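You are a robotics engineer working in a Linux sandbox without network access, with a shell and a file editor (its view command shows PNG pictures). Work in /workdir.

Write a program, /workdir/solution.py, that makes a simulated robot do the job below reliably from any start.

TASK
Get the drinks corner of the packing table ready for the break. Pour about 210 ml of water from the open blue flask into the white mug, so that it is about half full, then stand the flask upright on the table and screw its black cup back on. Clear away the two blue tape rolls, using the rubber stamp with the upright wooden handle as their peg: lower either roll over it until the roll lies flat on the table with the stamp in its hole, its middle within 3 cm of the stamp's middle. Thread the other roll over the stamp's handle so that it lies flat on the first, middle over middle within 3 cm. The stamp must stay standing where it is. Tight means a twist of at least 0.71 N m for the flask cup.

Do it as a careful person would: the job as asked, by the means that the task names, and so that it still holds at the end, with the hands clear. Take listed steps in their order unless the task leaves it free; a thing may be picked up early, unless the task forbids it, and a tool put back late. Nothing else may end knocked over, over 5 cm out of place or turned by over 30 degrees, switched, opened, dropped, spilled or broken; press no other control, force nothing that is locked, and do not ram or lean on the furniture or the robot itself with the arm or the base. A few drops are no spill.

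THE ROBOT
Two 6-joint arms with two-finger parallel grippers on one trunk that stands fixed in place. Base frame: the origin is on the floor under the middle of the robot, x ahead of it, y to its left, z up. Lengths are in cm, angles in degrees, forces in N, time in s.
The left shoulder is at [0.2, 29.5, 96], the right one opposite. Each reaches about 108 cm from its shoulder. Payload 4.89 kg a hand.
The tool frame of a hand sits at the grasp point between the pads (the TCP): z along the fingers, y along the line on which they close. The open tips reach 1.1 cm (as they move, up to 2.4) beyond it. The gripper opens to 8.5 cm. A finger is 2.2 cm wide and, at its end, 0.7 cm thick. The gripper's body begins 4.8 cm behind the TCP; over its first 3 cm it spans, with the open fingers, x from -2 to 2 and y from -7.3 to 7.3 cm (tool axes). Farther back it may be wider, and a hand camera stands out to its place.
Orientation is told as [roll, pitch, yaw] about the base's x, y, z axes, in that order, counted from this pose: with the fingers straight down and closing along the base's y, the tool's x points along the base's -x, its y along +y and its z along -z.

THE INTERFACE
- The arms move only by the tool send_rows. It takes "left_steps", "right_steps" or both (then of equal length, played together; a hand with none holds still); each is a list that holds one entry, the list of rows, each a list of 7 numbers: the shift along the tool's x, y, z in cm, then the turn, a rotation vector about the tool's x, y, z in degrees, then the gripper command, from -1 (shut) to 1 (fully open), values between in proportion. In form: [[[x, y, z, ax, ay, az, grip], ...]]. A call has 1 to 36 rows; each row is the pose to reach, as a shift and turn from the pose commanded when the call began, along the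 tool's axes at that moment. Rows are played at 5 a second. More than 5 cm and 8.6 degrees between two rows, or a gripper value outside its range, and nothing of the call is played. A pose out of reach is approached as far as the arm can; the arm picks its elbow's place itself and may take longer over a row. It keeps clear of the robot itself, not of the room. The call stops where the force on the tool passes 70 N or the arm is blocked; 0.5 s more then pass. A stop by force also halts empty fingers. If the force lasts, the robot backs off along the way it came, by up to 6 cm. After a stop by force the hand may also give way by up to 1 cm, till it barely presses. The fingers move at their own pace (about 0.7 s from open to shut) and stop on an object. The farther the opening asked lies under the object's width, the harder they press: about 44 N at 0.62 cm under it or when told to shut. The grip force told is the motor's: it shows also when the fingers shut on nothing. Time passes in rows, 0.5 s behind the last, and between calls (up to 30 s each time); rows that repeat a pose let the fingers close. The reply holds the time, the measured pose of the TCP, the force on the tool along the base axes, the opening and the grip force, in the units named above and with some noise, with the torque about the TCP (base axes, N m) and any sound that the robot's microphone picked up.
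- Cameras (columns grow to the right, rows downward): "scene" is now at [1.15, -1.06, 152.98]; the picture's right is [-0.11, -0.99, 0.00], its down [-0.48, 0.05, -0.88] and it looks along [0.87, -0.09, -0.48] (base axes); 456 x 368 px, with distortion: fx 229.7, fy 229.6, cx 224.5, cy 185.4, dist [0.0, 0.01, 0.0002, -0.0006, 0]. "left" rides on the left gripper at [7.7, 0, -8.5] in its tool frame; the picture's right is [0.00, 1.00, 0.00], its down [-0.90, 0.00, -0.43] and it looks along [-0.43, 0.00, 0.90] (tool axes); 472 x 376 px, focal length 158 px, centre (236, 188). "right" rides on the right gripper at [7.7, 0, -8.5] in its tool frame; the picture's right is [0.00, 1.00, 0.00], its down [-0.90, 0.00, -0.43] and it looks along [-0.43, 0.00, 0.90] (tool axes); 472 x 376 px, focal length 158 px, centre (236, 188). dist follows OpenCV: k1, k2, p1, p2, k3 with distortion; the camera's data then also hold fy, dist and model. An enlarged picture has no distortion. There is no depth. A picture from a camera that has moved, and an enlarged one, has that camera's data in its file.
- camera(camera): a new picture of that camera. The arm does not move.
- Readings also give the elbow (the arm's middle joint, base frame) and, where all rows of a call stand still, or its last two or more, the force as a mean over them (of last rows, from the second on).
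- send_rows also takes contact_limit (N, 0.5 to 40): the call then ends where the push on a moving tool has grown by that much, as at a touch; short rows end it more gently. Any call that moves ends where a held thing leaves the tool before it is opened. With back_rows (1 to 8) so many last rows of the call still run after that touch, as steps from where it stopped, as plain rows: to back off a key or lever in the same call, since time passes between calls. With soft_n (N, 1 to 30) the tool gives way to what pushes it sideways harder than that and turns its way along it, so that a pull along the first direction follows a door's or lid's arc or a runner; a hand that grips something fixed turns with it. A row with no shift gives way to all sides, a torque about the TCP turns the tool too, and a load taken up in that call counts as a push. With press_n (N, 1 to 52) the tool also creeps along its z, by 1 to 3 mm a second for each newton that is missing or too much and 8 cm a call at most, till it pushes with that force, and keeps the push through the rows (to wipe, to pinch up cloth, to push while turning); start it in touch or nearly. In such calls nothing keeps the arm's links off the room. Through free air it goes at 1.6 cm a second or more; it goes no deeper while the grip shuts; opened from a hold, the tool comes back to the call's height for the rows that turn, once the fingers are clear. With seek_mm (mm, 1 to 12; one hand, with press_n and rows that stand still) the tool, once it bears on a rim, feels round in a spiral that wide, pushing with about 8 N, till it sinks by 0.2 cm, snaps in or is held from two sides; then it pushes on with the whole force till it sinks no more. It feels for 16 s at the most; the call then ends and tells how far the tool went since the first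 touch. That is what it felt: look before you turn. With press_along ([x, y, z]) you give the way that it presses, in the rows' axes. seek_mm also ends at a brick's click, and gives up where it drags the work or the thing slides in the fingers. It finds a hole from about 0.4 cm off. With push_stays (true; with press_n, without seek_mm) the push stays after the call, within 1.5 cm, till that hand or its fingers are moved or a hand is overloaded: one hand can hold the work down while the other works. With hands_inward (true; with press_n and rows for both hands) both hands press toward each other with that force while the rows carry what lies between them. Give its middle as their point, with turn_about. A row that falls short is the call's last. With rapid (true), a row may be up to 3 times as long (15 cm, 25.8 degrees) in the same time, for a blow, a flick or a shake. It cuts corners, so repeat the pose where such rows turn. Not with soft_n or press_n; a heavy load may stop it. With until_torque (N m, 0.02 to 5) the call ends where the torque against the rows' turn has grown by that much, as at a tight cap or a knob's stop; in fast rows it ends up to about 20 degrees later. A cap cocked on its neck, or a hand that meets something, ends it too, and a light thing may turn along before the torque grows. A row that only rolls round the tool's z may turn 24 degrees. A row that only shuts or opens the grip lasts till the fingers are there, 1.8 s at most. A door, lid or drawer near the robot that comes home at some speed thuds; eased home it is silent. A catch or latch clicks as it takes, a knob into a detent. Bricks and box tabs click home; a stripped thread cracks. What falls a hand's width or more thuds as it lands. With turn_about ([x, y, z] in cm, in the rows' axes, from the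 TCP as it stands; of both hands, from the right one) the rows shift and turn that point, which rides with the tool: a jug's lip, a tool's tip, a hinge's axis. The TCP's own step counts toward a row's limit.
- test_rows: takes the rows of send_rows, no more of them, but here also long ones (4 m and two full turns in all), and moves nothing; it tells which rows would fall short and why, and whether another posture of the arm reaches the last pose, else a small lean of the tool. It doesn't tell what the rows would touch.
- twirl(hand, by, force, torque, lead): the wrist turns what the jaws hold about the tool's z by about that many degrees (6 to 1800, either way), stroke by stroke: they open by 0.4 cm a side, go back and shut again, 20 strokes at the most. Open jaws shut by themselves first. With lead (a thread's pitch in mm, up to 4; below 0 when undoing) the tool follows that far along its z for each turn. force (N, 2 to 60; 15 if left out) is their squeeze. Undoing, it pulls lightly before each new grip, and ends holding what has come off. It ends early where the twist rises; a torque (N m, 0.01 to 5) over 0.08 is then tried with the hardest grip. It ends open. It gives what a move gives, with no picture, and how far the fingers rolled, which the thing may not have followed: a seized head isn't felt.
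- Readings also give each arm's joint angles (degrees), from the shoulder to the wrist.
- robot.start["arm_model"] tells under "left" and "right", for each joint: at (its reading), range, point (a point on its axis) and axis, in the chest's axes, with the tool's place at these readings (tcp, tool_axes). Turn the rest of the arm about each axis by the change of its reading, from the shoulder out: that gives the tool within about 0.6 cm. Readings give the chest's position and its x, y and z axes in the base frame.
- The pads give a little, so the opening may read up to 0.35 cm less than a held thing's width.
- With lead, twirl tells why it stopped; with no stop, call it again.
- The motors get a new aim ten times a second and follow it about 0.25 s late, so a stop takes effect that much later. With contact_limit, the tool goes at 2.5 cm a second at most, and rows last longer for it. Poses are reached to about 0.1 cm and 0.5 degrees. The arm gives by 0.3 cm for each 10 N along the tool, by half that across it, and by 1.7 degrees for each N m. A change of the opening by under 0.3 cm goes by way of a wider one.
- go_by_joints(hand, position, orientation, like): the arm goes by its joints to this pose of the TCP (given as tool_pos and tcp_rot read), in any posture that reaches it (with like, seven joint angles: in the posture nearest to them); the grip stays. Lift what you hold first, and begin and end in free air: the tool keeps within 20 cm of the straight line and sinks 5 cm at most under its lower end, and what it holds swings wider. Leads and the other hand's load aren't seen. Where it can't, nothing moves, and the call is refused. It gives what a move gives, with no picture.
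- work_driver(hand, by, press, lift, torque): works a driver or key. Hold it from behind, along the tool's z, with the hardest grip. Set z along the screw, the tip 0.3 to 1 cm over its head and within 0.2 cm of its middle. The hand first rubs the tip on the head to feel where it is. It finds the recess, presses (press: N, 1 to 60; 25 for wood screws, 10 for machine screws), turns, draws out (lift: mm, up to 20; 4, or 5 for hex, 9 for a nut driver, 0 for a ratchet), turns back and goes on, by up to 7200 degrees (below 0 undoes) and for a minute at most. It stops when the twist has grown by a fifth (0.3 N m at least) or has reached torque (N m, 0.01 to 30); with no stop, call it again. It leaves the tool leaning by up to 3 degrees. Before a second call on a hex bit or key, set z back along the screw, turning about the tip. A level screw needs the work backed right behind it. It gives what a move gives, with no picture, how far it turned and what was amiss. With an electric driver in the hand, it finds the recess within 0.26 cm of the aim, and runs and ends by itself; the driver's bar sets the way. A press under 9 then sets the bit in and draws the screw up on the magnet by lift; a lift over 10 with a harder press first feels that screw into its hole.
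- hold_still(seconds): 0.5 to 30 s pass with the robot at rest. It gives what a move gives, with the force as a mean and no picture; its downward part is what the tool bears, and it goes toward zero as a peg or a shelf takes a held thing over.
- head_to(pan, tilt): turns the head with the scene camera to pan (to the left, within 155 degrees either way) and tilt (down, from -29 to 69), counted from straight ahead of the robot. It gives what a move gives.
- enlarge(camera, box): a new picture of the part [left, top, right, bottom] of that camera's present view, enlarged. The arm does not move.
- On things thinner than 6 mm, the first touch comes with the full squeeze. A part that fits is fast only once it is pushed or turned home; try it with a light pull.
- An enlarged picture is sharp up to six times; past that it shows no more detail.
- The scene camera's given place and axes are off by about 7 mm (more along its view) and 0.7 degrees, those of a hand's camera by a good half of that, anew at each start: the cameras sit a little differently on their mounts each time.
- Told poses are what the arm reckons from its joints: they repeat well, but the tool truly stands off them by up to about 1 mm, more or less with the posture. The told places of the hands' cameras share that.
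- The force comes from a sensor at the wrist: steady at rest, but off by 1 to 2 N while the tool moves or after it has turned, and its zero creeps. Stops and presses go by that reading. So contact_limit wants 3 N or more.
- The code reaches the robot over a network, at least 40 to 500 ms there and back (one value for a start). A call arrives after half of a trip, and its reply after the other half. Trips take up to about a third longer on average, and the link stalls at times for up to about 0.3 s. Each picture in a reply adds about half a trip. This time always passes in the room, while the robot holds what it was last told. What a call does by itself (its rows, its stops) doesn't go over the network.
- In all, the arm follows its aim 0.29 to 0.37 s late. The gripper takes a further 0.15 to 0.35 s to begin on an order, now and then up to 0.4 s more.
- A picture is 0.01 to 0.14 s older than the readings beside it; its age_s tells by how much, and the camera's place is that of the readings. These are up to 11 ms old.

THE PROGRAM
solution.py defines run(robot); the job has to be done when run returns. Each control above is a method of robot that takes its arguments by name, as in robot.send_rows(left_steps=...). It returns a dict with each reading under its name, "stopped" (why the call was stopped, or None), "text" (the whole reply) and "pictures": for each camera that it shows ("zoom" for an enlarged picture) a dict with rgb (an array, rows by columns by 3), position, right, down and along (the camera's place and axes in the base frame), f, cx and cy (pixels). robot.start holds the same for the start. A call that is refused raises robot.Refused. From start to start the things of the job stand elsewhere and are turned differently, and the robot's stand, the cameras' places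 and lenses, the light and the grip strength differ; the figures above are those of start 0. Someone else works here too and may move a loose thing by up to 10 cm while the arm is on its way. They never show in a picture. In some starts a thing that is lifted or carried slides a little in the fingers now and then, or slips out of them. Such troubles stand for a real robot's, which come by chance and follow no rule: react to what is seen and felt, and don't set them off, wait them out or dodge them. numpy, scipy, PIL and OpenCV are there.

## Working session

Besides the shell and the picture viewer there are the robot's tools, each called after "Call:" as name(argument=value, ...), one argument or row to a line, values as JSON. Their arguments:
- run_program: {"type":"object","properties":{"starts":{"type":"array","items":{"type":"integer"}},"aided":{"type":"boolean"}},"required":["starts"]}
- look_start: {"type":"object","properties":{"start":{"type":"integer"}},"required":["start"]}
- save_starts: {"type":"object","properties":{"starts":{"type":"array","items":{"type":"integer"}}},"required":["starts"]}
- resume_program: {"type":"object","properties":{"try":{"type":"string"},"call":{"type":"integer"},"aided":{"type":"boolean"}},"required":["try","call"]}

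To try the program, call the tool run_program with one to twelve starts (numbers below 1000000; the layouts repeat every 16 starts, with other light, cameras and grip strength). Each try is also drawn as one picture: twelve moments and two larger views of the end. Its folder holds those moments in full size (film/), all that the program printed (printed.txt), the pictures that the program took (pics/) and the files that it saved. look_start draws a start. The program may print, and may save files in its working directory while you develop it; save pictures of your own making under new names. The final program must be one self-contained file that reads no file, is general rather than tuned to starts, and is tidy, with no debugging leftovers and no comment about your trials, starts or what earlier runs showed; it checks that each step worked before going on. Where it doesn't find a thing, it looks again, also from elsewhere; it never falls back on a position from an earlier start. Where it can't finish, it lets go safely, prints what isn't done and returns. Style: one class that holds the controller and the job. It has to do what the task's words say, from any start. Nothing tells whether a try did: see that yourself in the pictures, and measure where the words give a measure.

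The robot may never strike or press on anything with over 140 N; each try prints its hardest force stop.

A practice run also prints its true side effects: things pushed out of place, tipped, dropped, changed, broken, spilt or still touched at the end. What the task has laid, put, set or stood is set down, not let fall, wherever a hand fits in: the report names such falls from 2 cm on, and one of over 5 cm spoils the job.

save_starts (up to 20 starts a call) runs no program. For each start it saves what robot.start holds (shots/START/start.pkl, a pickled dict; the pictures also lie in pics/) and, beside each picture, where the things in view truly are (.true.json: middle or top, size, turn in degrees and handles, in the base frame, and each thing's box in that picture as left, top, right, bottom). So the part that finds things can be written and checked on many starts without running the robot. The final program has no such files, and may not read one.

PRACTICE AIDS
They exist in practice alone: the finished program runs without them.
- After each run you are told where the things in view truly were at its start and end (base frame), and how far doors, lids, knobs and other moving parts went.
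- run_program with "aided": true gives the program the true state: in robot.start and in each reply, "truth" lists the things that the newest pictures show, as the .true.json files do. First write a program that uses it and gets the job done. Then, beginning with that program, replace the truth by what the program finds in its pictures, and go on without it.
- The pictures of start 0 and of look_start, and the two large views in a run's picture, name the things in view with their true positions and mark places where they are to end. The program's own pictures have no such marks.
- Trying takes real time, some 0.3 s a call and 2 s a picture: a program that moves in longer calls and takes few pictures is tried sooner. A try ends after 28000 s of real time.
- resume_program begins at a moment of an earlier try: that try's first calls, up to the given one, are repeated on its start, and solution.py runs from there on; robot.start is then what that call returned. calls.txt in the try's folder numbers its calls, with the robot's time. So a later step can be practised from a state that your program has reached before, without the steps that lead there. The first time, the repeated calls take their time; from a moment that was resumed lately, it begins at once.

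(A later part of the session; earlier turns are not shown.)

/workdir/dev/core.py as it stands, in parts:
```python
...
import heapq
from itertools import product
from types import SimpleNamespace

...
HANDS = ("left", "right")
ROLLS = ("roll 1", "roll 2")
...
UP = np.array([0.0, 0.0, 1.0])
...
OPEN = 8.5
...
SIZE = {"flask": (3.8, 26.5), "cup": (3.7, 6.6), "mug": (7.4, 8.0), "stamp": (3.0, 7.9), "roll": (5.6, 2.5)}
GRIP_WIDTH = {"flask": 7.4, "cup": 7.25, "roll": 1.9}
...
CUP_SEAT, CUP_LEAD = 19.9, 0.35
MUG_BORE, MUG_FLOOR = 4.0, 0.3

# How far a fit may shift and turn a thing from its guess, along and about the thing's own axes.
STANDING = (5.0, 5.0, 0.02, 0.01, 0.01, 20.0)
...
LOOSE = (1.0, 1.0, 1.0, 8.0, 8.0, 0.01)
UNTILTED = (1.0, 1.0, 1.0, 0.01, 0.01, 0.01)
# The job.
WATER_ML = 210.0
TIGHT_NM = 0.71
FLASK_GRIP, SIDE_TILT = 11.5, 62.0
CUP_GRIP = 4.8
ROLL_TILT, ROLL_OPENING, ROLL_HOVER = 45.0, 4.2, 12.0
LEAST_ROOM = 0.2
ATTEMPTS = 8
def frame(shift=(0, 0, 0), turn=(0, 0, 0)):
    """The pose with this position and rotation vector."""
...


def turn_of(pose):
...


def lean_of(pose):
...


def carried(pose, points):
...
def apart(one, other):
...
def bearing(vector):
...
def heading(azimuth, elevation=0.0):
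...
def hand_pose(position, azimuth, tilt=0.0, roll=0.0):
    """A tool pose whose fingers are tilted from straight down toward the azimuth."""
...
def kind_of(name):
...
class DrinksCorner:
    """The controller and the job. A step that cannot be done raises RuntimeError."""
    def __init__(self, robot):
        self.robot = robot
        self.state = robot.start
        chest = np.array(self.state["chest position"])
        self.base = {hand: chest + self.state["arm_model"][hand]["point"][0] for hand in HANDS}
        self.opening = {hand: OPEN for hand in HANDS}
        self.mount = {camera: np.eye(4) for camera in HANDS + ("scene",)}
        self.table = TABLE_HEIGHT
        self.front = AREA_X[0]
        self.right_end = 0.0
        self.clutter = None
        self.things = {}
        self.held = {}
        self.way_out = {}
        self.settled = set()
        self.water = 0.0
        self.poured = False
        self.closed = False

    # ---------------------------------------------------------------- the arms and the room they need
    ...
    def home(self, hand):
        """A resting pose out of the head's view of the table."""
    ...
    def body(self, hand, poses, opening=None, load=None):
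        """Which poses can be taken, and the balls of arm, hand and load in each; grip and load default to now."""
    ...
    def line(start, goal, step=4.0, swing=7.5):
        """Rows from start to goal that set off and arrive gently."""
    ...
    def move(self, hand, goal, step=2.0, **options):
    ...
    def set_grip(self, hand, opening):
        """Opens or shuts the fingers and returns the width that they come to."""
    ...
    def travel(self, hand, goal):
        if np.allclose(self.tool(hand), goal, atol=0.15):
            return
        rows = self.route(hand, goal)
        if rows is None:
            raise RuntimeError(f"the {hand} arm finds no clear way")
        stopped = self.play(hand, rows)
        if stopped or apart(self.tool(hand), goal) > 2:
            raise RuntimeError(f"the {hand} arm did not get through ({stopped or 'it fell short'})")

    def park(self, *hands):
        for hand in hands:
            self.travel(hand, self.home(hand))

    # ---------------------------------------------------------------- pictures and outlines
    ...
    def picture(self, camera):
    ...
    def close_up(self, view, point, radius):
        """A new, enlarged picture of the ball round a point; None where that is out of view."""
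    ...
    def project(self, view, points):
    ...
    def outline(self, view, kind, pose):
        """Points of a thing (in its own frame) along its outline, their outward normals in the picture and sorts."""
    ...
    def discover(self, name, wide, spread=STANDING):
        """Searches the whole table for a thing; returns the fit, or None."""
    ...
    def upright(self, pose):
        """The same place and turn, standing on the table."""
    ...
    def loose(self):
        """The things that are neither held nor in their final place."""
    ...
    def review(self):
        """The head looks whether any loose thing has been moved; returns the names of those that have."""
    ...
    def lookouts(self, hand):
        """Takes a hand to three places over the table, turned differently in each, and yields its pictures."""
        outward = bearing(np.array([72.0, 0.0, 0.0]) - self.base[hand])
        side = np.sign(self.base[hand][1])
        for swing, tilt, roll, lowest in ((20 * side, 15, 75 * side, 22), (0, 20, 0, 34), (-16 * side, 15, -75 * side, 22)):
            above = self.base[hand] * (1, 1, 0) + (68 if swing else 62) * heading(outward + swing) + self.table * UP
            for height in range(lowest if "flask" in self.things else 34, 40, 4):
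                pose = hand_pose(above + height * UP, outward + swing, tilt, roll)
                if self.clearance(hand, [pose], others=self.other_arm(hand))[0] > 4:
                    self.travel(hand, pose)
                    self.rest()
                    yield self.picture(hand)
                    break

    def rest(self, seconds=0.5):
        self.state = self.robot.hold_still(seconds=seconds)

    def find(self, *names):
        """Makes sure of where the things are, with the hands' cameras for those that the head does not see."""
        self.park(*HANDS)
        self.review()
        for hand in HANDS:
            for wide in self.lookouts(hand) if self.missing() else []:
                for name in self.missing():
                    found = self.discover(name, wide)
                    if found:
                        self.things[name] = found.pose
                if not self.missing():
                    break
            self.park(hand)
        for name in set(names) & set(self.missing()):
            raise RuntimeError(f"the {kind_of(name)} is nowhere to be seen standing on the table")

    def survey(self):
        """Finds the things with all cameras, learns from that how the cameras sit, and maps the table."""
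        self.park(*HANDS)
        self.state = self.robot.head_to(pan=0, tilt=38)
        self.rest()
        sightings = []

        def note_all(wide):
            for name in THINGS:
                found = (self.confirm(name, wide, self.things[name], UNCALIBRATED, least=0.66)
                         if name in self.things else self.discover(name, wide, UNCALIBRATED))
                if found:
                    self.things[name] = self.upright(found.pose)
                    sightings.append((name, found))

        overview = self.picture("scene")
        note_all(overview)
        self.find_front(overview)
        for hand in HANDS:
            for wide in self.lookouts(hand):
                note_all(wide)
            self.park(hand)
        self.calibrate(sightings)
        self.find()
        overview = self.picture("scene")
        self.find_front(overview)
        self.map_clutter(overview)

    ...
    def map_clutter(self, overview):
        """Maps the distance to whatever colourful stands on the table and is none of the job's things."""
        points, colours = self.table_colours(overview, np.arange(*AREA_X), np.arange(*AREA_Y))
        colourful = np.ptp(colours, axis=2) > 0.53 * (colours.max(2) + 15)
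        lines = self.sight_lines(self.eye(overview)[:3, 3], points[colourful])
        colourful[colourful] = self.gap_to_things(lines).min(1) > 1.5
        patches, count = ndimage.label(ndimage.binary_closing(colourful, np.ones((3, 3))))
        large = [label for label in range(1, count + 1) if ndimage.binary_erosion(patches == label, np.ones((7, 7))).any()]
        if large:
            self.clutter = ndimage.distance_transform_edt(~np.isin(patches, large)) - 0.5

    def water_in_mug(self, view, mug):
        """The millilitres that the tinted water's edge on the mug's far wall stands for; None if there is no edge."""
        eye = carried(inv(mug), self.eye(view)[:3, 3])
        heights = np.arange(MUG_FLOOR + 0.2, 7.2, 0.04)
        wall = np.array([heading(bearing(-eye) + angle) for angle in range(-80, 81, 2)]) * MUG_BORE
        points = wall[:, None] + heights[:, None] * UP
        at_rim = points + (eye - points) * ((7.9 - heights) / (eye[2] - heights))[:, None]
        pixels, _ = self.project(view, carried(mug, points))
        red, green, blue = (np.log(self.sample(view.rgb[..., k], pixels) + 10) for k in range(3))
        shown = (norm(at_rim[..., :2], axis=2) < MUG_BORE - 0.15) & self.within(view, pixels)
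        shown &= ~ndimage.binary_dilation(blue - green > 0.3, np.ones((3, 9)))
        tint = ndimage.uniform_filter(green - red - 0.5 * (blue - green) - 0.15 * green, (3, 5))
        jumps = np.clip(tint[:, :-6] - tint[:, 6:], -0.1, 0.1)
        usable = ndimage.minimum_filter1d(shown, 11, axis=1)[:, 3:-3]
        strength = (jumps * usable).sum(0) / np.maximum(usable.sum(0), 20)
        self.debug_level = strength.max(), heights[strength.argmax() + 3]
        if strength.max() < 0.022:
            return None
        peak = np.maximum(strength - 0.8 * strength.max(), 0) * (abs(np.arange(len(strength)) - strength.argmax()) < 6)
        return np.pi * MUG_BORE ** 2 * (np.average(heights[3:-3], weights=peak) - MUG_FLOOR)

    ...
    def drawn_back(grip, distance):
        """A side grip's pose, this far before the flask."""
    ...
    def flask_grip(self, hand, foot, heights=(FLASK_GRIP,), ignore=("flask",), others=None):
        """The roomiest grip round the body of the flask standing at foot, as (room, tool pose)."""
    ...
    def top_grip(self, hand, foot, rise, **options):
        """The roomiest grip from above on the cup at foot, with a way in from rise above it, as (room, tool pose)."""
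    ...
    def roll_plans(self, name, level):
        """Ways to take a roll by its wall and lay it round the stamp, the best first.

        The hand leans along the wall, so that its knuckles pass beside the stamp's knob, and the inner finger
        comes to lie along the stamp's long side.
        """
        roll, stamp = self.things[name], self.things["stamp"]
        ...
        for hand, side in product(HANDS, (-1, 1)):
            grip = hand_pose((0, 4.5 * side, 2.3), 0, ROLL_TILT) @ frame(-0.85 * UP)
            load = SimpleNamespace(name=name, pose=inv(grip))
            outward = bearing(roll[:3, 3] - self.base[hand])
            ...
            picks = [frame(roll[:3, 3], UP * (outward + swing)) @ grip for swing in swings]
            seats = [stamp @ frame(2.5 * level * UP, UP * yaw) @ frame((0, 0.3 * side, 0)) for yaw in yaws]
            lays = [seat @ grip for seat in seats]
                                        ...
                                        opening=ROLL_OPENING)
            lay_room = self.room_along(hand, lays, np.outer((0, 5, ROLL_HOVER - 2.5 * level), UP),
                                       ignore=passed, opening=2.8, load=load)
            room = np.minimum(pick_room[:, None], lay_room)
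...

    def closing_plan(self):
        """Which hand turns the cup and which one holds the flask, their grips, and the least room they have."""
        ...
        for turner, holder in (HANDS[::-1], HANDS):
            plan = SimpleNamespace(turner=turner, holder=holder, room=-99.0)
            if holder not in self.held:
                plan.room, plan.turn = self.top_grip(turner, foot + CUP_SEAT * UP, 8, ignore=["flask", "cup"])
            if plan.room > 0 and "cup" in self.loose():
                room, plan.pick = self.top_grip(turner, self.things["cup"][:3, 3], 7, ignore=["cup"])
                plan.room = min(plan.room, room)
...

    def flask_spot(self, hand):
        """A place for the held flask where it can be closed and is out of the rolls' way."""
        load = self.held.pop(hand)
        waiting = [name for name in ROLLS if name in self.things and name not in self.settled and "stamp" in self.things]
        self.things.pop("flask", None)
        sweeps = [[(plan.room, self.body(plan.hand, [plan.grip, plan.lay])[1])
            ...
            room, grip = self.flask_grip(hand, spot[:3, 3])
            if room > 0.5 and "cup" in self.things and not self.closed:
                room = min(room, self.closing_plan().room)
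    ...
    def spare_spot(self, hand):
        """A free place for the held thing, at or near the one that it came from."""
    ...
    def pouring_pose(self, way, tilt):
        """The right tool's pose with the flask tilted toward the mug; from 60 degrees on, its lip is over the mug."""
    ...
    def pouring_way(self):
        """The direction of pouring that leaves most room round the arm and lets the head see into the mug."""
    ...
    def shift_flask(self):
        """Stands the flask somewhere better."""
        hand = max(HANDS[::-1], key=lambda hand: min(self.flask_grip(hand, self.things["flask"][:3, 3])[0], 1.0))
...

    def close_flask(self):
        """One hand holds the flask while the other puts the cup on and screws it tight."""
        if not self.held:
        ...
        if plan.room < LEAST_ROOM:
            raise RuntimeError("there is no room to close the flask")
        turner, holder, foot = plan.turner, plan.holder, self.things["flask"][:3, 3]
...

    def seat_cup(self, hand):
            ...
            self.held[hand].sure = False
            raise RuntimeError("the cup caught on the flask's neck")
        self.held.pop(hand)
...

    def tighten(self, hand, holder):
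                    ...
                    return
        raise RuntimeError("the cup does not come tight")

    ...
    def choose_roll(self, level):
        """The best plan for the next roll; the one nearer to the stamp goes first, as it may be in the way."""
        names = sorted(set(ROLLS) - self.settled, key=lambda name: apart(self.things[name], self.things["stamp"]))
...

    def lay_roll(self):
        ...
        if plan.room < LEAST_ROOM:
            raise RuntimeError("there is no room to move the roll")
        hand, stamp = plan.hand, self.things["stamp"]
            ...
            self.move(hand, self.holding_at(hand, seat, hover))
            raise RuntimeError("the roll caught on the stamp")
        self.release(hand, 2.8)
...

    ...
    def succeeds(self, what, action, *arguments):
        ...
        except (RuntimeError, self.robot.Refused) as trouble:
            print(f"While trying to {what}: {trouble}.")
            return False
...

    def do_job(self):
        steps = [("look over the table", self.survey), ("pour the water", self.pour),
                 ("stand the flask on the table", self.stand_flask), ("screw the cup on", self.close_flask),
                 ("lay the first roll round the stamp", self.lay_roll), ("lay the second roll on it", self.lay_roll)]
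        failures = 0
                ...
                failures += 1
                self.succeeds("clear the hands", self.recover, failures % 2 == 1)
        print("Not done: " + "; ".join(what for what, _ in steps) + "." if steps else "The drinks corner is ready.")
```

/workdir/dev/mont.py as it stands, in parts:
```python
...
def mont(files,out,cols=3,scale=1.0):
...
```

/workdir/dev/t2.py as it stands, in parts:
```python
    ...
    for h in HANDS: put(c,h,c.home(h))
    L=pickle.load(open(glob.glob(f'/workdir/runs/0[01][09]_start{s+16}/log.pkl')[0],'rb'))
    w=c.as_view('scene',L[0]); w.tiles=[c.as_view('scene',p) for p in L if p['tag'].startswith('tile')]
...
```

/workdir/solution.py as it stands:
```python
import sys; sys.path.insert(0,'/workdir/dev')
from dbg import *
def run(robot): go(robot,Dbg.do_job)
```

```bash
cd /workdir/dev && cp -r ../dev /tmp/dev_bak_019 && python3 - <<'E'
import re
def sub(f,a,b,n=1):
    s=open(f).read(); assert s.count(a)>=1,(f,a); open(f,'w').write(s.replace(a,b) if n==0 else s.replace(a,b,n))
sub('p4.py',"        self.debug_level = strength.max(), heights[strength.argmax() + 3]\n","")
sub('p4.py',"""        for swing, tilt, roll, lowest in ((20 * side, 15, 75 * side, 22), (0, 20, 0, 34), (-16 * side, 15, -75 * side, 22)):
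            above = self.base[hand] * (1, 1, 0) + (68 if swing else 62) * heading(outward + swing) + self.table * UP
            for height in range(lowest if "flask" in self.things else 34, 40, 4):
                pose = hand_pose(above + height * UP, outward + swing, tilt, roll)
""","""        for swing, reach, lowest, tilt, roll in ((20, 68, 22, 15, 75), (0, 62, 34, 20, 0), (-16, 68, 22, 15, -75)):
            above = self.base[hand] * (1, 1, 0) + reach * heading(outward + side * swing) + self.table * UP
            for height in range(lowest if "flask" in self.things else 34, 40, 4):
                pose = hand_pose(above + height * UP, outward + side * swing, tilt, side * roll)
""")
sub('p4.py',"""        patches, count = ndimage.label(ndimage.binary_closing(colourful, np.ones((3, 3))))
        large = [label for label in range(1, count + 1) if ndimage.binary_erosion(patches == label, np.ones((7, 7))).any()]
        if large:
""","""        patches, _ = ndimage.label(ndimage.binary_closing(colourful, np.ones((3, 3))))
        large = patches[ndimage.binary_erosion(patches > 0, np.ones((7, 7)))]
        if large.size:
""")
sub('p5.py',"""            grip = hand_pose((0, 4.5 * side, 2.3), 0, ROLL_TILT) @ frame(-0.85 * UP)
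""","""            grip = hand_pose((-0.8, 4.5 * side, 3.2), 0, ROLL_TILT)
""")
sub('p5.py',"@ frame((0, 0.3 * side, 0)) for yaw","@ frame((-0.2, 0.25 * side, 0)) for yaw")
sub('p5.py',"""        waiting = [name for name in ROLLS if name in self.things and name not in self.settled and "stamp" in self.things]
""","""        waiting = [name for name in ROLLS if {name, "stamp"} <= set(self.things) and name not in self.settled]
""")
sub('p5.py',"""            plan = SimpleNamespace(turner=turner, holder=holder, room=-99.0)
            if holder not in self.held:
                plan.room, plan.turn = self.top_grip(turner, foot + CUP_SEAT * UP, 8, ignore=["flask", "cup"])
            if plan.room > 0 and "cup" in self.loose():
""","""            plan = SimpleNamespace(turner=turner, holder=holder)
            plan.room, plan.turn = self.top_grip(turner, foot + CUP_SEAT * UP, 8, ignore=["flask", "cup"])
            if plan.room > 0 and "cup" in self.things:
""")
sub('p5.py',"""            if room > 0.5 and "cup" in self.things and not self.closed:""","""            if room > 0.5 and "cup" in self.things:""")
sub('p1.py',"        self.closed = False\n","")
E
cat > p6.py <<'E'

    # ---------------------------------------------------------------- handling the things

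    def check_place(self, name, *cameras):
        """Refines a thing's place with the first camera that sees it; it must not have been moved."""
        known, wides, found = self.things[name], [], None
        for camera in cameras:
            if not found:
                wides.append(self.picture(camera))
                found = self.confirm(name, wides[-1], known, least=0.4)
        for wide in wides:
            found = found or self.discover(name, wide)
        if not found:
            del self.things[name]
            raise RuntimeError(f"the {kind_of(name)} is not to be seen in its place")
        self.things[name] = self.upright(found.pose)
        if apart(found.pose, known) > 1.2:
            raise RuntimeError(f"the {kind_of(name)} is no longer where it was")

    def reach_for(self, hand, name, stages, opening):
        """Takes the open hand through the stages to a thing, with a look before each move, and grips it."""
        planned = self.things[name][:3, 3]
        self.opening[hand] = opening
        self.travel(hand, stages[0])
        for stage in stages[1:]:
            self.check_place(name, hand, "scene")
            self.way_out[hand] = stages[0][:3, 3] - stage[:3, 3]
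            if self.move(hand, frame(self.things[name][:3, 3] - planned) @ stage, contact_limit=6):
                raise RuntimeError(f"the hand touched something on its way to the {kind_of(name)}")
        if abs(self.set_grip(hand, 0) - GRIP_WIDTH[kind_of(name)]) > 0.6:
            self.set_grip(hand, opening)
            raise RuntimeError(f"the fingers missed the {kind_of(name)}")

    def take(self, hand, name, stages, opening, rise):
        """Grips a thing, lifts it and makes sure that it has come along."""
        pose = inv(stages[-1]) @ frame(self.things[name][:3, 3], UP * bearing(-stages[-1][:, 0]))
        self.reach_for(hand, name, stages, opening)
        self.held[hand] = SimpleNamespace(name=name, pose=pose, origin=self.tool(hand) @ pose, opening=opening,
                                          sure=True)
        self.move(hand, frame(rise * UP) @ self.tool(hand), step=1.2)
        try:
            self.check_load(hand)
        except RuntimeError:
            self.let_go(hand)
            raise

    def has_lost_load(self, hand):
        return self.state[hand + "_opening"] < GRIP_WIDTH[kind_of(self.held[hand].name)] - 0.9

    def check_load(self, hand, tolerance=0.3):
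        """Looks how the held thing sits in the fingers; True if it has slid by more than the tolerance."""
        load = self.held[hand]
        kind, wide = kind_of(load.name), self.picture(hand)
        expected, spread = self.tool(hand) @ load.pose, UNTILTED if kind == "cup" else LOOSE
        view = kind != "flask" and self.close_up(wide, carried(expected, UP * SIZE[kind][1] / 2), 6.5) or wide
        fits = [self.fit(view, kind, expected, spread, reach) for reach in (0.6, 1.2, 2.4)]
        found = max(fits, key=lambda found: found.support)
        foot_shown = kind != "flask" or (found.points[:, 2] < 1.31).sum() > 3
        if self.has_lost_load(hand) or found.support < 0.35 or not foot_shown:
            load.sure = False
            raise RuntimeError(f"the {kind} has slipped")
        ends = [0 * UP, SIZE[kind][1] * UP]
        slid = norm(carried(found.pose, ends) - carried(expected, ends), axis=1).max() > tolerance
        if slid:
            load.pose = inv(self.tool(hand)) @ found.pose
        return slid

    def holding_at(self, hand, pose, rise=0.0):
        """The tool pose that brings the held thing this high above a pose."""
        return frame(rise * UP) @ pose @ inv(self.held[hand].pose)

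    def lower_onto(self, hand, seat):
        """Lowers the held thing toward its seat until it bears; returns how high above the seat that is."""
        touched = self.move(hand, self.holding_at(hand, seat, -1.5), step=0.25, contact_limit=4)
        if not touched or self.has_lost_load(hand):
            raise RuntimeError(f"the {kind_of(self.held[hand].name)} found nothing to bear on")
        return (self.tool(hand) @ self.held[hand].pose)[2, 3] - seat[2, 3]

    def release(self, hand, opening):
        """Opens the fingers and takes the hand clear of what it held."""
        load, tool = self.held.pop(hand), self.tool(hand)
        self.things[load.name] = self.upright(tool @ load.pose)
        self.way_out[hand] = -10 * heading(bearing(tool[:, 2])) if load.name == "flask" else 11 * UP
        self.set_grip(hand, opening)
        self.withdraw(hand)

    def withdraw(self, hand):
        self.move(hand, frame(self.way_out.pop(hand)) @ self.tool(hand), step=1.5)

    def let_go(self, hand):
        """Lowers what is still in the fingers straight down until it bears, and releases it."""
        load = self.held[hand]
        if not self.has_lost_load(hand):
            self.lower_onto(hand, self.upright(self.tool(hand) @ load.pose))
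        self.release(hand, load.opening)

    def set_down(self, hand):
        """Sets the held thing down on a free part of the table."""
        load = self.held[hand]
        self.review()
        spot = self.flask_spot(hand) if load.name == "flask" and self.poured else self.spare_spot(hand)
        rise = 3.0 if load.sure else 7.0
        self.travel(hand, self.holding_at(hand, spot, rise))
        if load.sure and self.check_load(hand):
            self.move(hand, self.holding_at(hand, spot, rise))
        if self.lower_onto(hand, spot) > rise - 1:
            load.sure = False
            raise RuntimeError(f"the {kind_of(load.name)} touched something above the table")
        self.release(hand, load.opening)
        self.check_place(load.name, hand, "scene")

    def clear_hands(self):
        """Sets down what is held and draws both arms back, the upper one first."""
        for hand in sorted(HANDS, key=lambda hand: -self.tool(hand)[2, 3]):
            if hand in self.held and self.has_lost_load(hand):
                self.let_go(hand)
            elif hand in self.way_out and hand not in self.held:
                self.set_grip(hand, self.opening[hand] or OPEN)
                self.withdraw(hand)
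        for hand in sorted(HANDS, key=lambda hand: (hand in self.held, self.tool(hand)[2, 3])):
            if hand in self.held:
                self.set_down(hand)
            self.park(hand)

    # ---------------------------------------------------------------- the water

    def flask_stages(self, grip):
        return [self.drawn_back(grip, distance) for distance in (10, 5, 0, 0)]

    def take_flask(self, hand):
        room, grip = self.flask_grip(hand, self.things["flask"][:3, 3])
        if room < LEAST_ROOM:
            raise RuntimeError("there is no room to grip the flask")
        self.take(hand, "flask", self.flask_stages(grip), OPEN, rise=4)

    def tilt_flask(self, way, goal):
        count = int(abs(goal - way.tilt) / 3.5) + 1
        shares = np.sin(np.linspace(0, np.pi / 2, count + 1)[1:]) ** 2
        poses = [self.pouring_pose(way, way.tilt + share * (goal - way.tilt)) for share in shares]
        stopped = self.play("right", self.line(self.tool("right"), poses[0])[:-1] + poses)
        way.tilt = lean_of(self.tool("right") @ self.held["right"].pose) if stopped else goal
        if stopped:
            raise RuntimeError(f"the flask could not be tilted ({stopped})")

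    def mug_view(self):
        """The head's close look at the mug, which must still stand where the water is aimed."""
        mug = self.things["mug"]
        found = self.fit(self.close_up(self.picture("scene"), carried(mug, 6 * UP), 6), "mug", mug, STANDING, 0.8)
        if found.support < 0.3 or apart(found.pose, mug) > 0.8:
            raise RuntimeError("the mug is no longer where it was")
        return found

    def fill_mug(self, way):
        """Tilts on little by little while the head watches the water rise; the weight lost is a second measure."""
        self.rest(3.0)
        unpoured = self.state["right_mean force"][2] - self.water / ML_PER_NEWTON
        while self.water < WATER_ML - AFTERFLOW_ML:
            if way.tilt > 100:
                raise RuntimeError("the flask has run dry")
            self.tilt_flask(way, way.tilt + (2.0 if way.tilt < 82 else np.clip((WATER_ML - self.water) / 60, 0.15, 1)))
            self.rest(3.0)
            mug = self.mug_view()
            weighed = ML_PER_NEWTON * (self.state["right_mean force"][2] - unpoured)
            self.water = self.water_in_mug(mug.view, mug.pose) or max(self.water, weighed - 50)
            self.check_load("right", 1.0)

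    def pour(self):
        if self.poured:
            return
        self.find("flask", "mug")
        self.take_flask("right")
        way = self.pouring_way()
        self.travel("right", self.pouring_pose(way, 0))
        self.check_load("right")
        self.check_place("mug", "scene")
        try:
            for tilt in (55, 74):
                self.tilt_flask(way, tilt)
                self.check_load("right", 0.6)
                self.mug_view()
            self.fill_mug(way)
            self.poured = True
        finally:
            if not self.has_lost_load("right"):
                self.tilt_flask(way, 0)
E
cat > p7.py <<'E'

    # ---------------------------------------------------------------- the cup

    def shift_flask(self):
        """Stands the flask somewhere better."""
        hand = max(HANDS[::-1], key=lambda hand: min(self.flask_grip(hand, self.things["flask"][:3, 3])[0], 1.0))
        self.take_flask(hand)
        self.clear_hands()

    def close_flask(self):
        """One hand holds the flask while the other puts the cup on and screws it tight."""
        self.find("flask", "cup")
        if self.closing_plan().room < LEAST_ROOM:
            self.shift_flask()
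            self.find("flask", "cup")
        plan = self.closing_plan()
        if plan.room < LEAST_ROOM:
            raise RuntimeError("there is no room to close the flask")
        turner, holder, foot = plan.turner, plan.holder, self.things["flask"][:3, 3]
        if "cup" in self.things:
            self.take(turner, "cup", [frame(rise * UP) @ plan.pick for rise in (9, 4, 0)], OPEN, rise=5)
        self.travel(turner, frame(8 * UP) @ plan.turn)
        self.reach_for(holder, "flask", self.flask_stages(plan.hold), OPEN)
        self.things["flask"] = self.upright(self.tool(holder))
        if turner in self.held:
            self.seat_cup(turner)
        self.way_out[turner] = 8 * UP
        self.set_grip(turner, OPEN)
        if self.move(turner, frame(self.things["flask"][:3, 3] - foot) @ plan.turn, contact_limit=6):
            raise RuntimeError("the hand touched something on its way to the cup")
        self.screw_down(turner, holder)
        self.set_grip(turner, OPEN)
        self.withdraw(turner)
        self.check_seated("cup", turner, frame(CUP_SEAT * UP) @ self.things["flask"], UNTILTED)

    def seat_cup(self, hand):
        """Lowers the cup over the flask's neck, feeling for it if need be."""
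        self.check_load(hand)
        yaw = bearing((self.tool(hand) @ self.held[hand].pose)[:, 0])
        seat = frame(self.things["flask"][:3, 3] + CUP_SEAT * UP, UP * yaw)
        self.move(hand, self.holding_at(hand, seat, 6.5))
        if self.lower_onto(hand, seat) > 1.2:
            self.play(hand, [self.tool(hand)] * 4, press_n=8, seek_mm=7)
        if apart(self.tool(hand), self.holding_at(hand, seat)) > 1.5:
            self.move(hand, frame(6 * UP) @ self.tool(hand))
            self.held[hand].sure = False
            raise RuntimeError("the cup caught on the flask's neck")
        del self.held[hand], self.things["cup"]
        self.settled.add("cup")

    def screw_down(self, turner, holder):
        """Turns the cup stroke by stroke until it is snug, then tightens it."""
        grip = self.tool(turner)
        for _ in range(7):
            self.set_grip(turner, OPEN)
            self.play(turner, self.line(self.tool(turner), grip @ frame(turn=-54 * UP)))
            untwisted = self.state[holder + "_torque"][2]
            if self.set_grip(turner, 0) < GRIP_WIDTH["cup"] - 0.9:
                self.settled.discard("cup")
                raise RuntimeError("the cup is not on the flask")
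            stroke = [self.tool(turner) @ frame(UP * angle * CUP_LEAD / 360, UP * angle) for angle in range(3, 109, 3)]
            if self.play(turner, stroke, until_torque=0.4) and self.tighten(turner, holder, untwisted):
                return
        raise RuntimeError("the cup does not come tight")

    def tighten(self, turner, holder, untwisted):
        """Turns on in small steps; True if the twist that the holding hand feels comes safely above tight."""
        twists = [0.0, 0.0]
        while len(twists) < 28 and min(twists[-2:]) < 1.25 * TIGHT_NM and twists[-1] < 1.6 * TIGHT_NM:
            self.play(turner, [self.tool(turner) @ frame(turn=1.4 * UP)] * 3)
            twists.append(untwisted - self.state[holder + "_torque"][2])
        return max(twists) > 1.15 * TIGHT_NM

    def check_seated(self, name, hand, seat, spread):
        """Makes sure, with the hand's camera or else the head, that a thing lies level in its seat."""
        for camera in (hand, "scene"):
            found = self.confirm(name, self.picture(camera), seat, spread, least=0.45)
            self.clear_hands()
            if found and apart(found.pose, seat) < 1.2 and lean_of(found.pose) < 5:
                return
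        raise RuntimeError(f"the {kind_of(name)} is not seen to sit right")

    # ---------------------------------------------------------------- the rolls

    def choose_roll(self, level):
        """The best plan for the next roll; the one nearer to the stamp goes first, as it may be in the way."""
        names = sorted(set(ROLLS) - self.settled, key=lambda name: apart(self.things[name], self.things["stamp"]))
        return max((self.roll_plans(name, level)[0] for name in names), key=lambda plan: min(plan.room, LEAST_ROOM))

    def stack_roll(self, level):
        """Lays a roll round the stamp, on the table (level 0) or on the first, unless one lies there already."""
        self.find("stamp", *ROLLS)
        stamp = self.things["stamp"]
        self.settled.update(name for name in ROLLS if norm(self.things[name][:2, 3] - stamp[:2, 3]) < 2.5)
        if len(self.settled.intersection(ROLLS)) > level:
            return
        plan = self.choose_roll(level)
        if plan.room < LEAST_ROOM:
            raise RuntimeError("there is no room to move the roll")
        hand, hover = plan.hand, ROLL_HOVER - ROLL_HEIGHT * level
        self.take(hand, plan.name, [frame(rise * UP) @ plan.grip for rise in (9, 4, 0)], ROLL_OPENING, rise=5)
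        self.travel(hand, self.holding_at(hand, plan.seat, hover))
        self.check_load(hand, 0)
        self.check_place("stamp", hand, "scene")
        seat = frame(self.things["stamp"][:3, 3] - stamp[:3, 3]) @ plan.seat
        self.move(hand, self.holding_at(hand, seat, hover - 2.5))
        self.check_load(hand, 0)
        if self.lower_onto(hand, seat) > 0.8:
            self.move(hand, self.holding_at(hand, seat, hover))
            raise RuntimeError("the roll caught on the stamp")
        self.release(hand, ROLL_RELEASE)
        self.things[plan.name] = seat
        self.check_seated(plan.name, hand, seat, LOOSE)
        self.settled.add(plan.name)

    # ---------------------------------------------------------------- the job

    def succeeds(self, what, *actions):
        try:
            for action in actions:
                action()
        except (RuntimeError, self.robot.Refused) as trouble:
            print(f"While trying to {what}: {trouble}.")
            return False
        return True

    def give_up(self):
        """Frees the hands, in the orderly way if that can be done."""
        if not any(self.succeeds("clear the hands", self.rest, self.clear_hands) for _ in range(2)):
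            letting_go = [partial(self.let_go, hand) for hand in self.held]
            self.succeeds("let go", *letting_go, self.clear_hands)

    def do_job(self):
        steps = [("look over the table", self.survey),
                 ("pour the water", self.pour),
                 ("stand the flask on the table", partial(self.find, "flask")),
                 ("screw the cup on", self.close_flask),
                 ("lay the first roll round the stamp", partial(self.stack_roll, 0)),
                 ("lay the second roll on the first", partial(self.stack_roll, 1))]
        for index, (what, step) in enumerate(steps):
            if not any(self.succeeds(what, self.rest, self.clear_hands, step) for _ in range(ATTEMPTS)):
                self.give_up()
                print("Not done: " + "; ".join(what for what, _ in steps[index:]) + ".")
                return
        print(f"Done: about {self.water:.0f} ml in the mug, the flask closed tight and both rolls on the stamp.")


def run(robot):
    DrinksCorner(robot).do_job()
E
python3 - <<'E'
def sub(f,a,b,n=1):
    s=open(f).read(); assert s.count(a)>=1,(f,a); open(f,'w').write(s.replace(a,b) if n==0 else s.replace(a,b,n))
sub('p1.py',"from itertools import product\n","from functools import partial\nfrom itertools import product\n")
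sub('p1.py',"WATER_ML = 210.0\n","WATER_ML, AFTERFLOW_ML, ML_PER_NEWTON = 210.0, 10.0, 102.0\n")
sub('p1.py',"ROLL_TILT, ROLL_OPENING, ROLL_HOVER = 45.0, 4.2, 12.0\n","ROLL_TILT, ROLL_OPENING, ROLL_RELEASE, ROLL_HOVER = 45.0, 4.2, 2.8, 12.0\n")
sub('p1.py',"MUG_BORE, MUG_FLOOR = 4.0, 0.3\n","MUG_BORE, MUG_FLOOR = 4.0, 0.3\nROLL_HEIGHT = 2.5\n")
sub('p5.py',"""            seats = [stamp @ frame(2.5 * level * UP, UP * yaw) @ frame((-0.2, 0.25 * side, 0)) for yaw in yaws]
""","""            seats = [stamp @ frame(turn=UP * yaw) @ frame((-0.2, 0.25 * side, ROLL_HEIGHT * level)) for yaw in yaws]
""")
sub('p5.py',"ROLL_HOVER - 2.5 * level","ROLL_HOVER - ROLL_HEIGHT * level")
sub('p5.py',"opening=2.8","opening=ROLL_RELEASE")
sub('p4.py','''for those that the head does not see."""
        self.park(*HANDS)
''','''for those that the head does not see."""
''')
sub('p4.py','''and maps the table."""
        self.park(*HANDS)
''','''and maps the table."""
''')
sub('p2.py','''    def park(self, *hands):
        for hand in hands:
            self.travel(hand, self.home(hand))
''','''    def park(self, hand):
        self.travel(hand, self.home(hand))

    def rest(self, seconds=0.5):
        self.state = self.robot.hold_still(seconds=seconds)
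''')
sub('p4.py','''    def rest(self, seconds=0.5):
        self.state = self.robot.hold_still(seconds=seconds)

''','')
sub('p2.py',"        if np.allclose(self.tool(hand), goal, atol=0.15):\n","        if apart(self.tool(hand), goal) < 0.5 and norm(turn_of(inv(goal) @ self.tool(hand))) < 2:\n")
E
cat > dbg.py <<'E'
import sys,pickle,time,functools,traceback; sys.path.insert(0,'/workdir/dev')
import core
from core import *
np.set_printoptions(precision=2,suppress=True,linewidth=200)
def ps(p): return f"{p[:3,3].round(2)} lean {lean_of(p):.1f}"
KEY={'flask':'vacuum flask','mug':'enamel mug','roll':'masking tape','stamp':'stamp','cup':'cup'}
class Spy:
    def __init__(s,robot):
        s.r=robot; s.start=robot.start; s.Refused=robot.Refused; s.n=0; s.t=robot.start.get('time',0); s.pics=[]; s.seen={}; s.c=None
    def watch(s,truth):
        for t in truth or []:
            k=[k for k,v in KEY.items() if t['name'].endswith(v)]
            if not k or 'centre' not in t: continue
            c=np.array(t['centre']); old=s.seen.setdefault(k[0],[])
            if old and min(norm(c-o) for o in old)>0.25 and k[0] not in [kind_of(l.name) for l in s.c.held.values()]:
                print(f"   [{s.n}] TRUE {k[0]} now {c} tilt {t.get('tilt')} was {min(old,key=lambda o:norm(c-o))}")
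            if not old or min(norm(c-o) for o in old)>0.25: old.append(c)
    def __getattr__(s,k):
        f=getattr(s.r,k)
        def g(**kw):
            r=f(**kw); s.n+=1; s.t=r.get('time',s.t)
            if r.get('pictures'): s.watch(r.get('truth'))
            for c,p in r.get('pictures',{}).items():
                p['n']=s.n; p['cam']=kw.get('camera'); p['truth']=r.get('truth'); s.pics.append({a:b for a,b in p.items() if a!='rgb'})
            if r.get('stopped'): print(f"   [{s.n}] {k} STOP {r['stopped'][:90]}",r.get('left_opening'),r.get('right_opening'))
            snd={a:b for a,b in r.items() if 'sound' in a.lower() and b}
            if snd: print(f"   [{s.n}] SOUND {snd}")
            return r
        return g
class Dbg(DrinksCorner):
    def __init__(s,robot):
        super().__init__(Spy(robot)); s.robot.c=s; s.fits=[]; s.depth=0; s.snaps={}; s.recent=[]
    def say(s,*a): print(f"[{s.robot.n} {s.robot.t:.0f}s]"+' '*s.depth,*a)
    @staticmethod
    def as_view(camera,picture):
        v=DrinksCorner.as_view(camera,picture); v.n=picture.get('n'); v.truth=picture.get('truth'); return v
    def note(s,name,f,tag='',hand=None):
        if f is None: s.say(tag,name,'NOT SEEN',[round(float(x.support),2) for x in s.recent[-3:]]); return
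        pts=s.outline(f.view,kind_of(name),f.pose)[0]; s.fits.append((f.view.n,name,s.project(f.view,carried(f.pose,pts))[0],f.pose,f.support))
        e=''
        T=[t for t in (f.view.truth or []) if t['name'].endswith(KEY[kind_of(name)])]
        if T:
            mid=carried(f.pose,UP*{'flask':12.65,'mug':4,'roll':1.25,'stamp':3.95,'cup':3.3}[kind_of(name)])
            e='err %s'%min([mid-np.array(t['centre']) for t in T],key=norm).round(2)
            if hand:
                t=min(T,key=lambda t:norm(mid-t['centre'])); ld=s.held[hand]; nom=s.tool(hand)@ld.first_pose
                e+=f" TRUE slid {(np.array(t['centre'])-carried(nom,carried(inv(f.pose),mid))).round(1)} tilt {t['tilt']} vs {lean_of(nom):.0f}"
        if hand:
            rel=inv(s.tool(hand)@s.held[hand].first_pose)@f.pose
            e+=f" open {s.state[hand+'_opening']} rel {rel[:3,3].round(1)} {turn_of(rel).round(1)}"
        s.say(tag,name,f.view.camera,ps(f.pose),f"yaw {bearing(f.pose[:,0]):.0f} sup {f.support:.2f}",e)
    def fit(s,*a,**k):
        f=super().fit(*a,**k); s.recent=s.recent[-40:]+[f]; return f
    def confirm(s,name,wide,guess,*a,**k):
        s.recent=[]; f=super().confirm(name,wide,guess,*a,**k); s.note(name,f,'confirm'); return f
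    def check_load(s,hand,*a):
        ld=s.held[hand]; ld.__dict__.setdefault('first_pose',ld.pose); s.recent=[]
        try: return super().check_load(hand,*a)
        finally:
            if s.recent: s.note(ld.name,max(s.recent,key=lambda f:f.support),'in hand',hand)
    def mug_view(s):
        try: return super().mug_view()
        finally: s.note('mug',s.recent[-1],'watch')
    def water_in_mug(s,view,mug):
        w=super().water_in_mug(view,mug); s.say('LEVEL',round(lean_of(s.tool('right')@s.held['right'].pose),1),w and round(w),'before',round(s.water),'Fz',s.state['right_mean force'][2]); return w
    def lower_onto(s,hand,seat):
        h=super().lower_onto(hand,seat); s.say(s.held[hand].name,'down at',round(h,2),s.state[hand+'_force'],s.tool(hand)[:3,3]); return h
    def play(s,hand,poses,**k):
        r=super().play(hand,poses,**k)
        if 'cup' in s.settled and len(s.way_out)==2 and s.opening[hand]==0: s.say('twist',s.state[hand+'_joint angles'][-1],s.state['left_torque'],s.state['right_torque'],s.state[hand+'_gripper_force'])
        return r
    def choose_roll(s,level):
        p=super().choose_roll(level); s.say('roll plan',p.name,p.hand,round(p.room,1)); return p
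    def snapshot(s):
        s.snaps[s.robot.n]=pickle.dumps({k:v for k,v in s.__dict__.items() if k not in('robot','fits','snaps','state','depth','recent')}|{'state':{k:v for k,v in s.state.items() if k!='pictures'}})
    def save(s):
        pickle.dump(dict(pics=s.robot.pics,fits=s.fits,snaps=s.snaps,mount=s.mount),open('log.pkl','wb'))
def traced(name):
    f=getattr(Dbg,name)
    @functools.wraps(f)
    def g(s,*a,**k):
        s.snapshot()
        s.say('>',name,*[ps(x) if isinstance(x,np.ndarray) and x.shape==(4,4) else x if isinstance(x,(str,int,float)) else '' for x in a]); s.depth+=1
        try: return f(s,*a,**k)
        except RuntimeError as e:
            if not hasattr(e,'told'): s.say('!!',name,e); e.told=1
            raise
        finally: s.depth-=1
    setattr(Dbg,name,g)
for n in 'travel find survey calibrate review flask_spot pouring_way close_flask stack_roll take_flask pour fill_mug seat_cup screw_down shift_flask clear_hands set_down take let_go reach_for'.split():
    if hasattr(Dbg,n): traced(n)
def go(robot,body,resume=None):
    keep=sys.stdout; sys.stdout=open('out.txt','w',buffering=1)
    if resume:
        robot.start.setdefault('arm_model',pickle.load(open('/workdir/shots/0/start.pkl','rb'))['arm_model'])
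        if 'chest position' not in robot.start: robot.start.update(robot.hold_still(seconds=.5))
    c=Dbg(robot)
    if resume:
        st=c.state; c.__dict__.update(pickle.loads(pickle.load(open(f'/workdir/runs/{resume[0]}/log.pkl','rb'))['snaps'][resume[1]])); c.state=st; c.robot.n=resume[1]
    try: body(c)
    except Exception: traceback.print_exc(file=sys.stdout)
    finally: c.say('END cpu',round(time.process_time())); c.snapshot(); c.save(); sys.stdout=keep
E
sh build.sh; awk 'length>120{print FILENAME": "FNR}' p?.py; wc -l core.py; ls ../runs/019_start18/pics | head -8; sed -i 's/opening=2.8/opening=ROLL_RELEASE/' t2.py; python3 t2.py
```

```text
1179 core.py
000_left.json
000_left.png
000_right.json
000_right.png
000_scene.json
000_scene.png
006_scene.json
006_scene.png
0.0 0.5 : 0 grip 4.5 az38 h12| pour -1 90 22| spot [ 68. -13.] close right 3.6 h11.5 | roll 1 left 3.8 | roll 2 left 4.0 0.5
0.0 1.5 : 1 grip 12.4 az26 h12| pour -1 90 22| spot [ 61. -20.] close right 3.6 h11.5 | roll 1 left 4.0 | roll 2 left 4.1 0.4
-1.5 -1.5 : 2 grip 4.9 az18 h12| pour -1 90 22| spot [ 66. -25.] close right 3.8 h11.5 | roll 1 left 4.2 | roll 2 left 4.8 0.5
-1.5 1.5 : 3 grip 9.1 az32 h12| pour -1 74 12| spot [ 68. -22.] close right 3.8 h11.5 | roll 1 left 2.1 | roll 2 left 3.6 0.5Traceback (most recent call last):
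  File "/workdir/dev/t2.py", line 15, in <module>
    w=c.as_view('scene',L[0]); w.tiles=[c.as_view('scene',p) for p in L if p['tag'].startswith('tile')]
                        ~^^^
KeyError: 0
```

```bash
cd /workdir/dev && sed -i "s#glob.glob(f'/workdir/runs/0\[01\]\[09\]_start{s+16}/log.pkl')\[0\]#sorted(glob.glob(f'/workdir/runs/0[01][09]_start{s+16}/log.pkl'))[0]#" t2.py && python3 t2.py | tail -12; ls ../runs/019_start18/pics | sed -n 7,20p; head -12 ../runs/019_start18/calls.txt
cat > show.py <<'E'
import sys,pickle,glob,cv2,os; sys.path.insert(0,'/workdir/dev')
from mont import mont
def drawn(d,L,n,over=True):
    im=cv2.imread(sorted(glob.glob(f'{d}/pics/{n:03d}_*.png'))[0])[...,::-1].copy()
    for m,name,px,*_ in L['fits']:
        if m==n and over:
            for q in px[::2]: cv2.circle(im,tuple(int(round(max(-999,min(999,v)))) for v in q),1,(255,255,0),-1)
    cv2.putText(im,str(n),(3,14),0,.5,(255,0,0),2); return im
if __name__=='__main__':
    d=sorted(glob.glob(f'/workdir/runs/*{sys.argv[1]}'))[-1]
    L=pickle.load(open(d+'/log.pkl','rb')) if os.path.exists(d+'/log.pkl') else dict(fits=[])
    mont([drawn(d,L,abs(int(n)),int(n)>0) for n in sys.argv[4:]],'/tmp/m.png',int(sys.argv[2]),float(sys.argv[3]))
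E
cat > sum.sh <<'E'
for d in /workdir/runs/$1*; do echo "== $(basename $d) $(grep -E 'down at' $d/out.txt | sed 's/.*\] *\(.*\) down at \([-0-9.]*\).*/\1 \2/' | tr '\n' ';')"; grep -E "While|Not done|Done|Error|END|SOUND|left the tool" $d/out.txt | cut -c1-130; done
E
cp core.py /workdir/solution.py
```

```text
0.2 0.5 : 4 grip 3.1 az-9 h12| pour -1 90 12| spot [ 66. -39.] close right 3.1 h11.5 | roll 1 left 3.5 | roll 2 left 3.7 1.0
1.8 0.5 : 5 grip 4.8 az10 h12| pour -1 90 12| spot [64. -2.] close left 3.5 h11.5 | roll 1 left 3.0 | roll 2 left 3.0 0.9
-0.8 -4.5 : 6 grip 3.4 az19 h12| pour -1 74 32| spot [ 68. -30.] close right 3.5 h11.5 | roll 1 left 2.9 | roll 2 left 2.9 0.7
-1.2 0.5 : 7 grip 8.3 az29 h12| pour -1 90 22| spot [ 64. -23.] close right 3.2 h11.5 | roll 1 left 2.3 | roll 2 left 2.3 1.0
-1.8 -1.5 : 8 grip 8.7 az22 h12| pour -1 74 12| spot [ 66. -25.] close right 3.8 h11.5 | roll 2 left 5.6 | roll 1 right 4.1 1.1
-1.8 -3.5 : 9 grip 3.6 az70 h12| pour -1 90 12| spot [ 75. -26.] close right 3.6 h11.5 | roll 1 left 1.9 (pick room 1.9 [ 62.  36. 105.   5.]) | roll 2 left 4.8 0.9
0.8 -0.5 : 10 grip 3.8 az4 h12| pour -1 90 22| spot [ 64. -45.] close right 3.8 h11.5 | roll 1 right 4.1 | roll 2 right 3.5 0.7
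1.8 -0.5 : 11 grip 3.9 az4 h12| pour -1 90 22| spot [61. -6.] close left 3.3 h11.5 | roll 1 left 2.2 | roll 2 right 2.3 0.6
0.8 -4.5 : 12 grip 8.9 az31 h12| pour -1 90 22| spot [ 61. -23.] close right 3.6 h11.5 | roll 1 left 2.4 | roll 2 left 2.7 0.6
-2.0 -3.5 : 13 grip 4.3 az50 h12| pour -1 90 12| spot [ 64. -43.] close right 4.3 h11.5 | roll 1 left 4.7 | roll 2 left 4.7 0.7
-0.8 1.5 : 14 grip 4.1 az21 h12| pour -1 90 12| spot [ 78. -31.] close right 3.1 h11.5 | roll 1 left 0.8 (lay room 0.8 [81. 37. 91.  2.]) | roll 2 left 1.0 (lay room 1.0 [80. 37. 94.  2.]) 0.7
-1.5 -3.5 : 15 grip 10.4 az29 h12| pour -1 82 32| spot [ 68. -36.] close right 3.6 h11.5 | roll 1 left 3.7 | roll 2 left 4.6 0.5
006_scene.json
006_scene.png
007_zoom.json
007_zoom.png
008_zoom.json
008_zoom.png
009_zoom.json
009_zoom.png
010_zoom.json
010_zoom.png
011_zoom.json
011_zoom.png
012_zoom.json
012_zoom.png
1 3.1 s send_rows
2 5.8 s send_rows
3 7.0 s head_to
4 8.1 s hold_still
5 8.2 s camera
6 8.3 s enlarge
7 8.5 s enlarge
8 8.7 s enlarge
9 9.3 s enlarge
10 10.3 s enlarge
11 12.6 s enlarge
12 13.8 s enlarge
```

```bash
cd /workdir && cat > dev/wrapper.py <<'E'
import sys; sys.path.insert(0,'/workdir/dev')
from dbg import *
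def run(robot): go(robot,Dbg.do_job)
E
cp dev/wrapper.py solution.py
```

```text
(no output)
```

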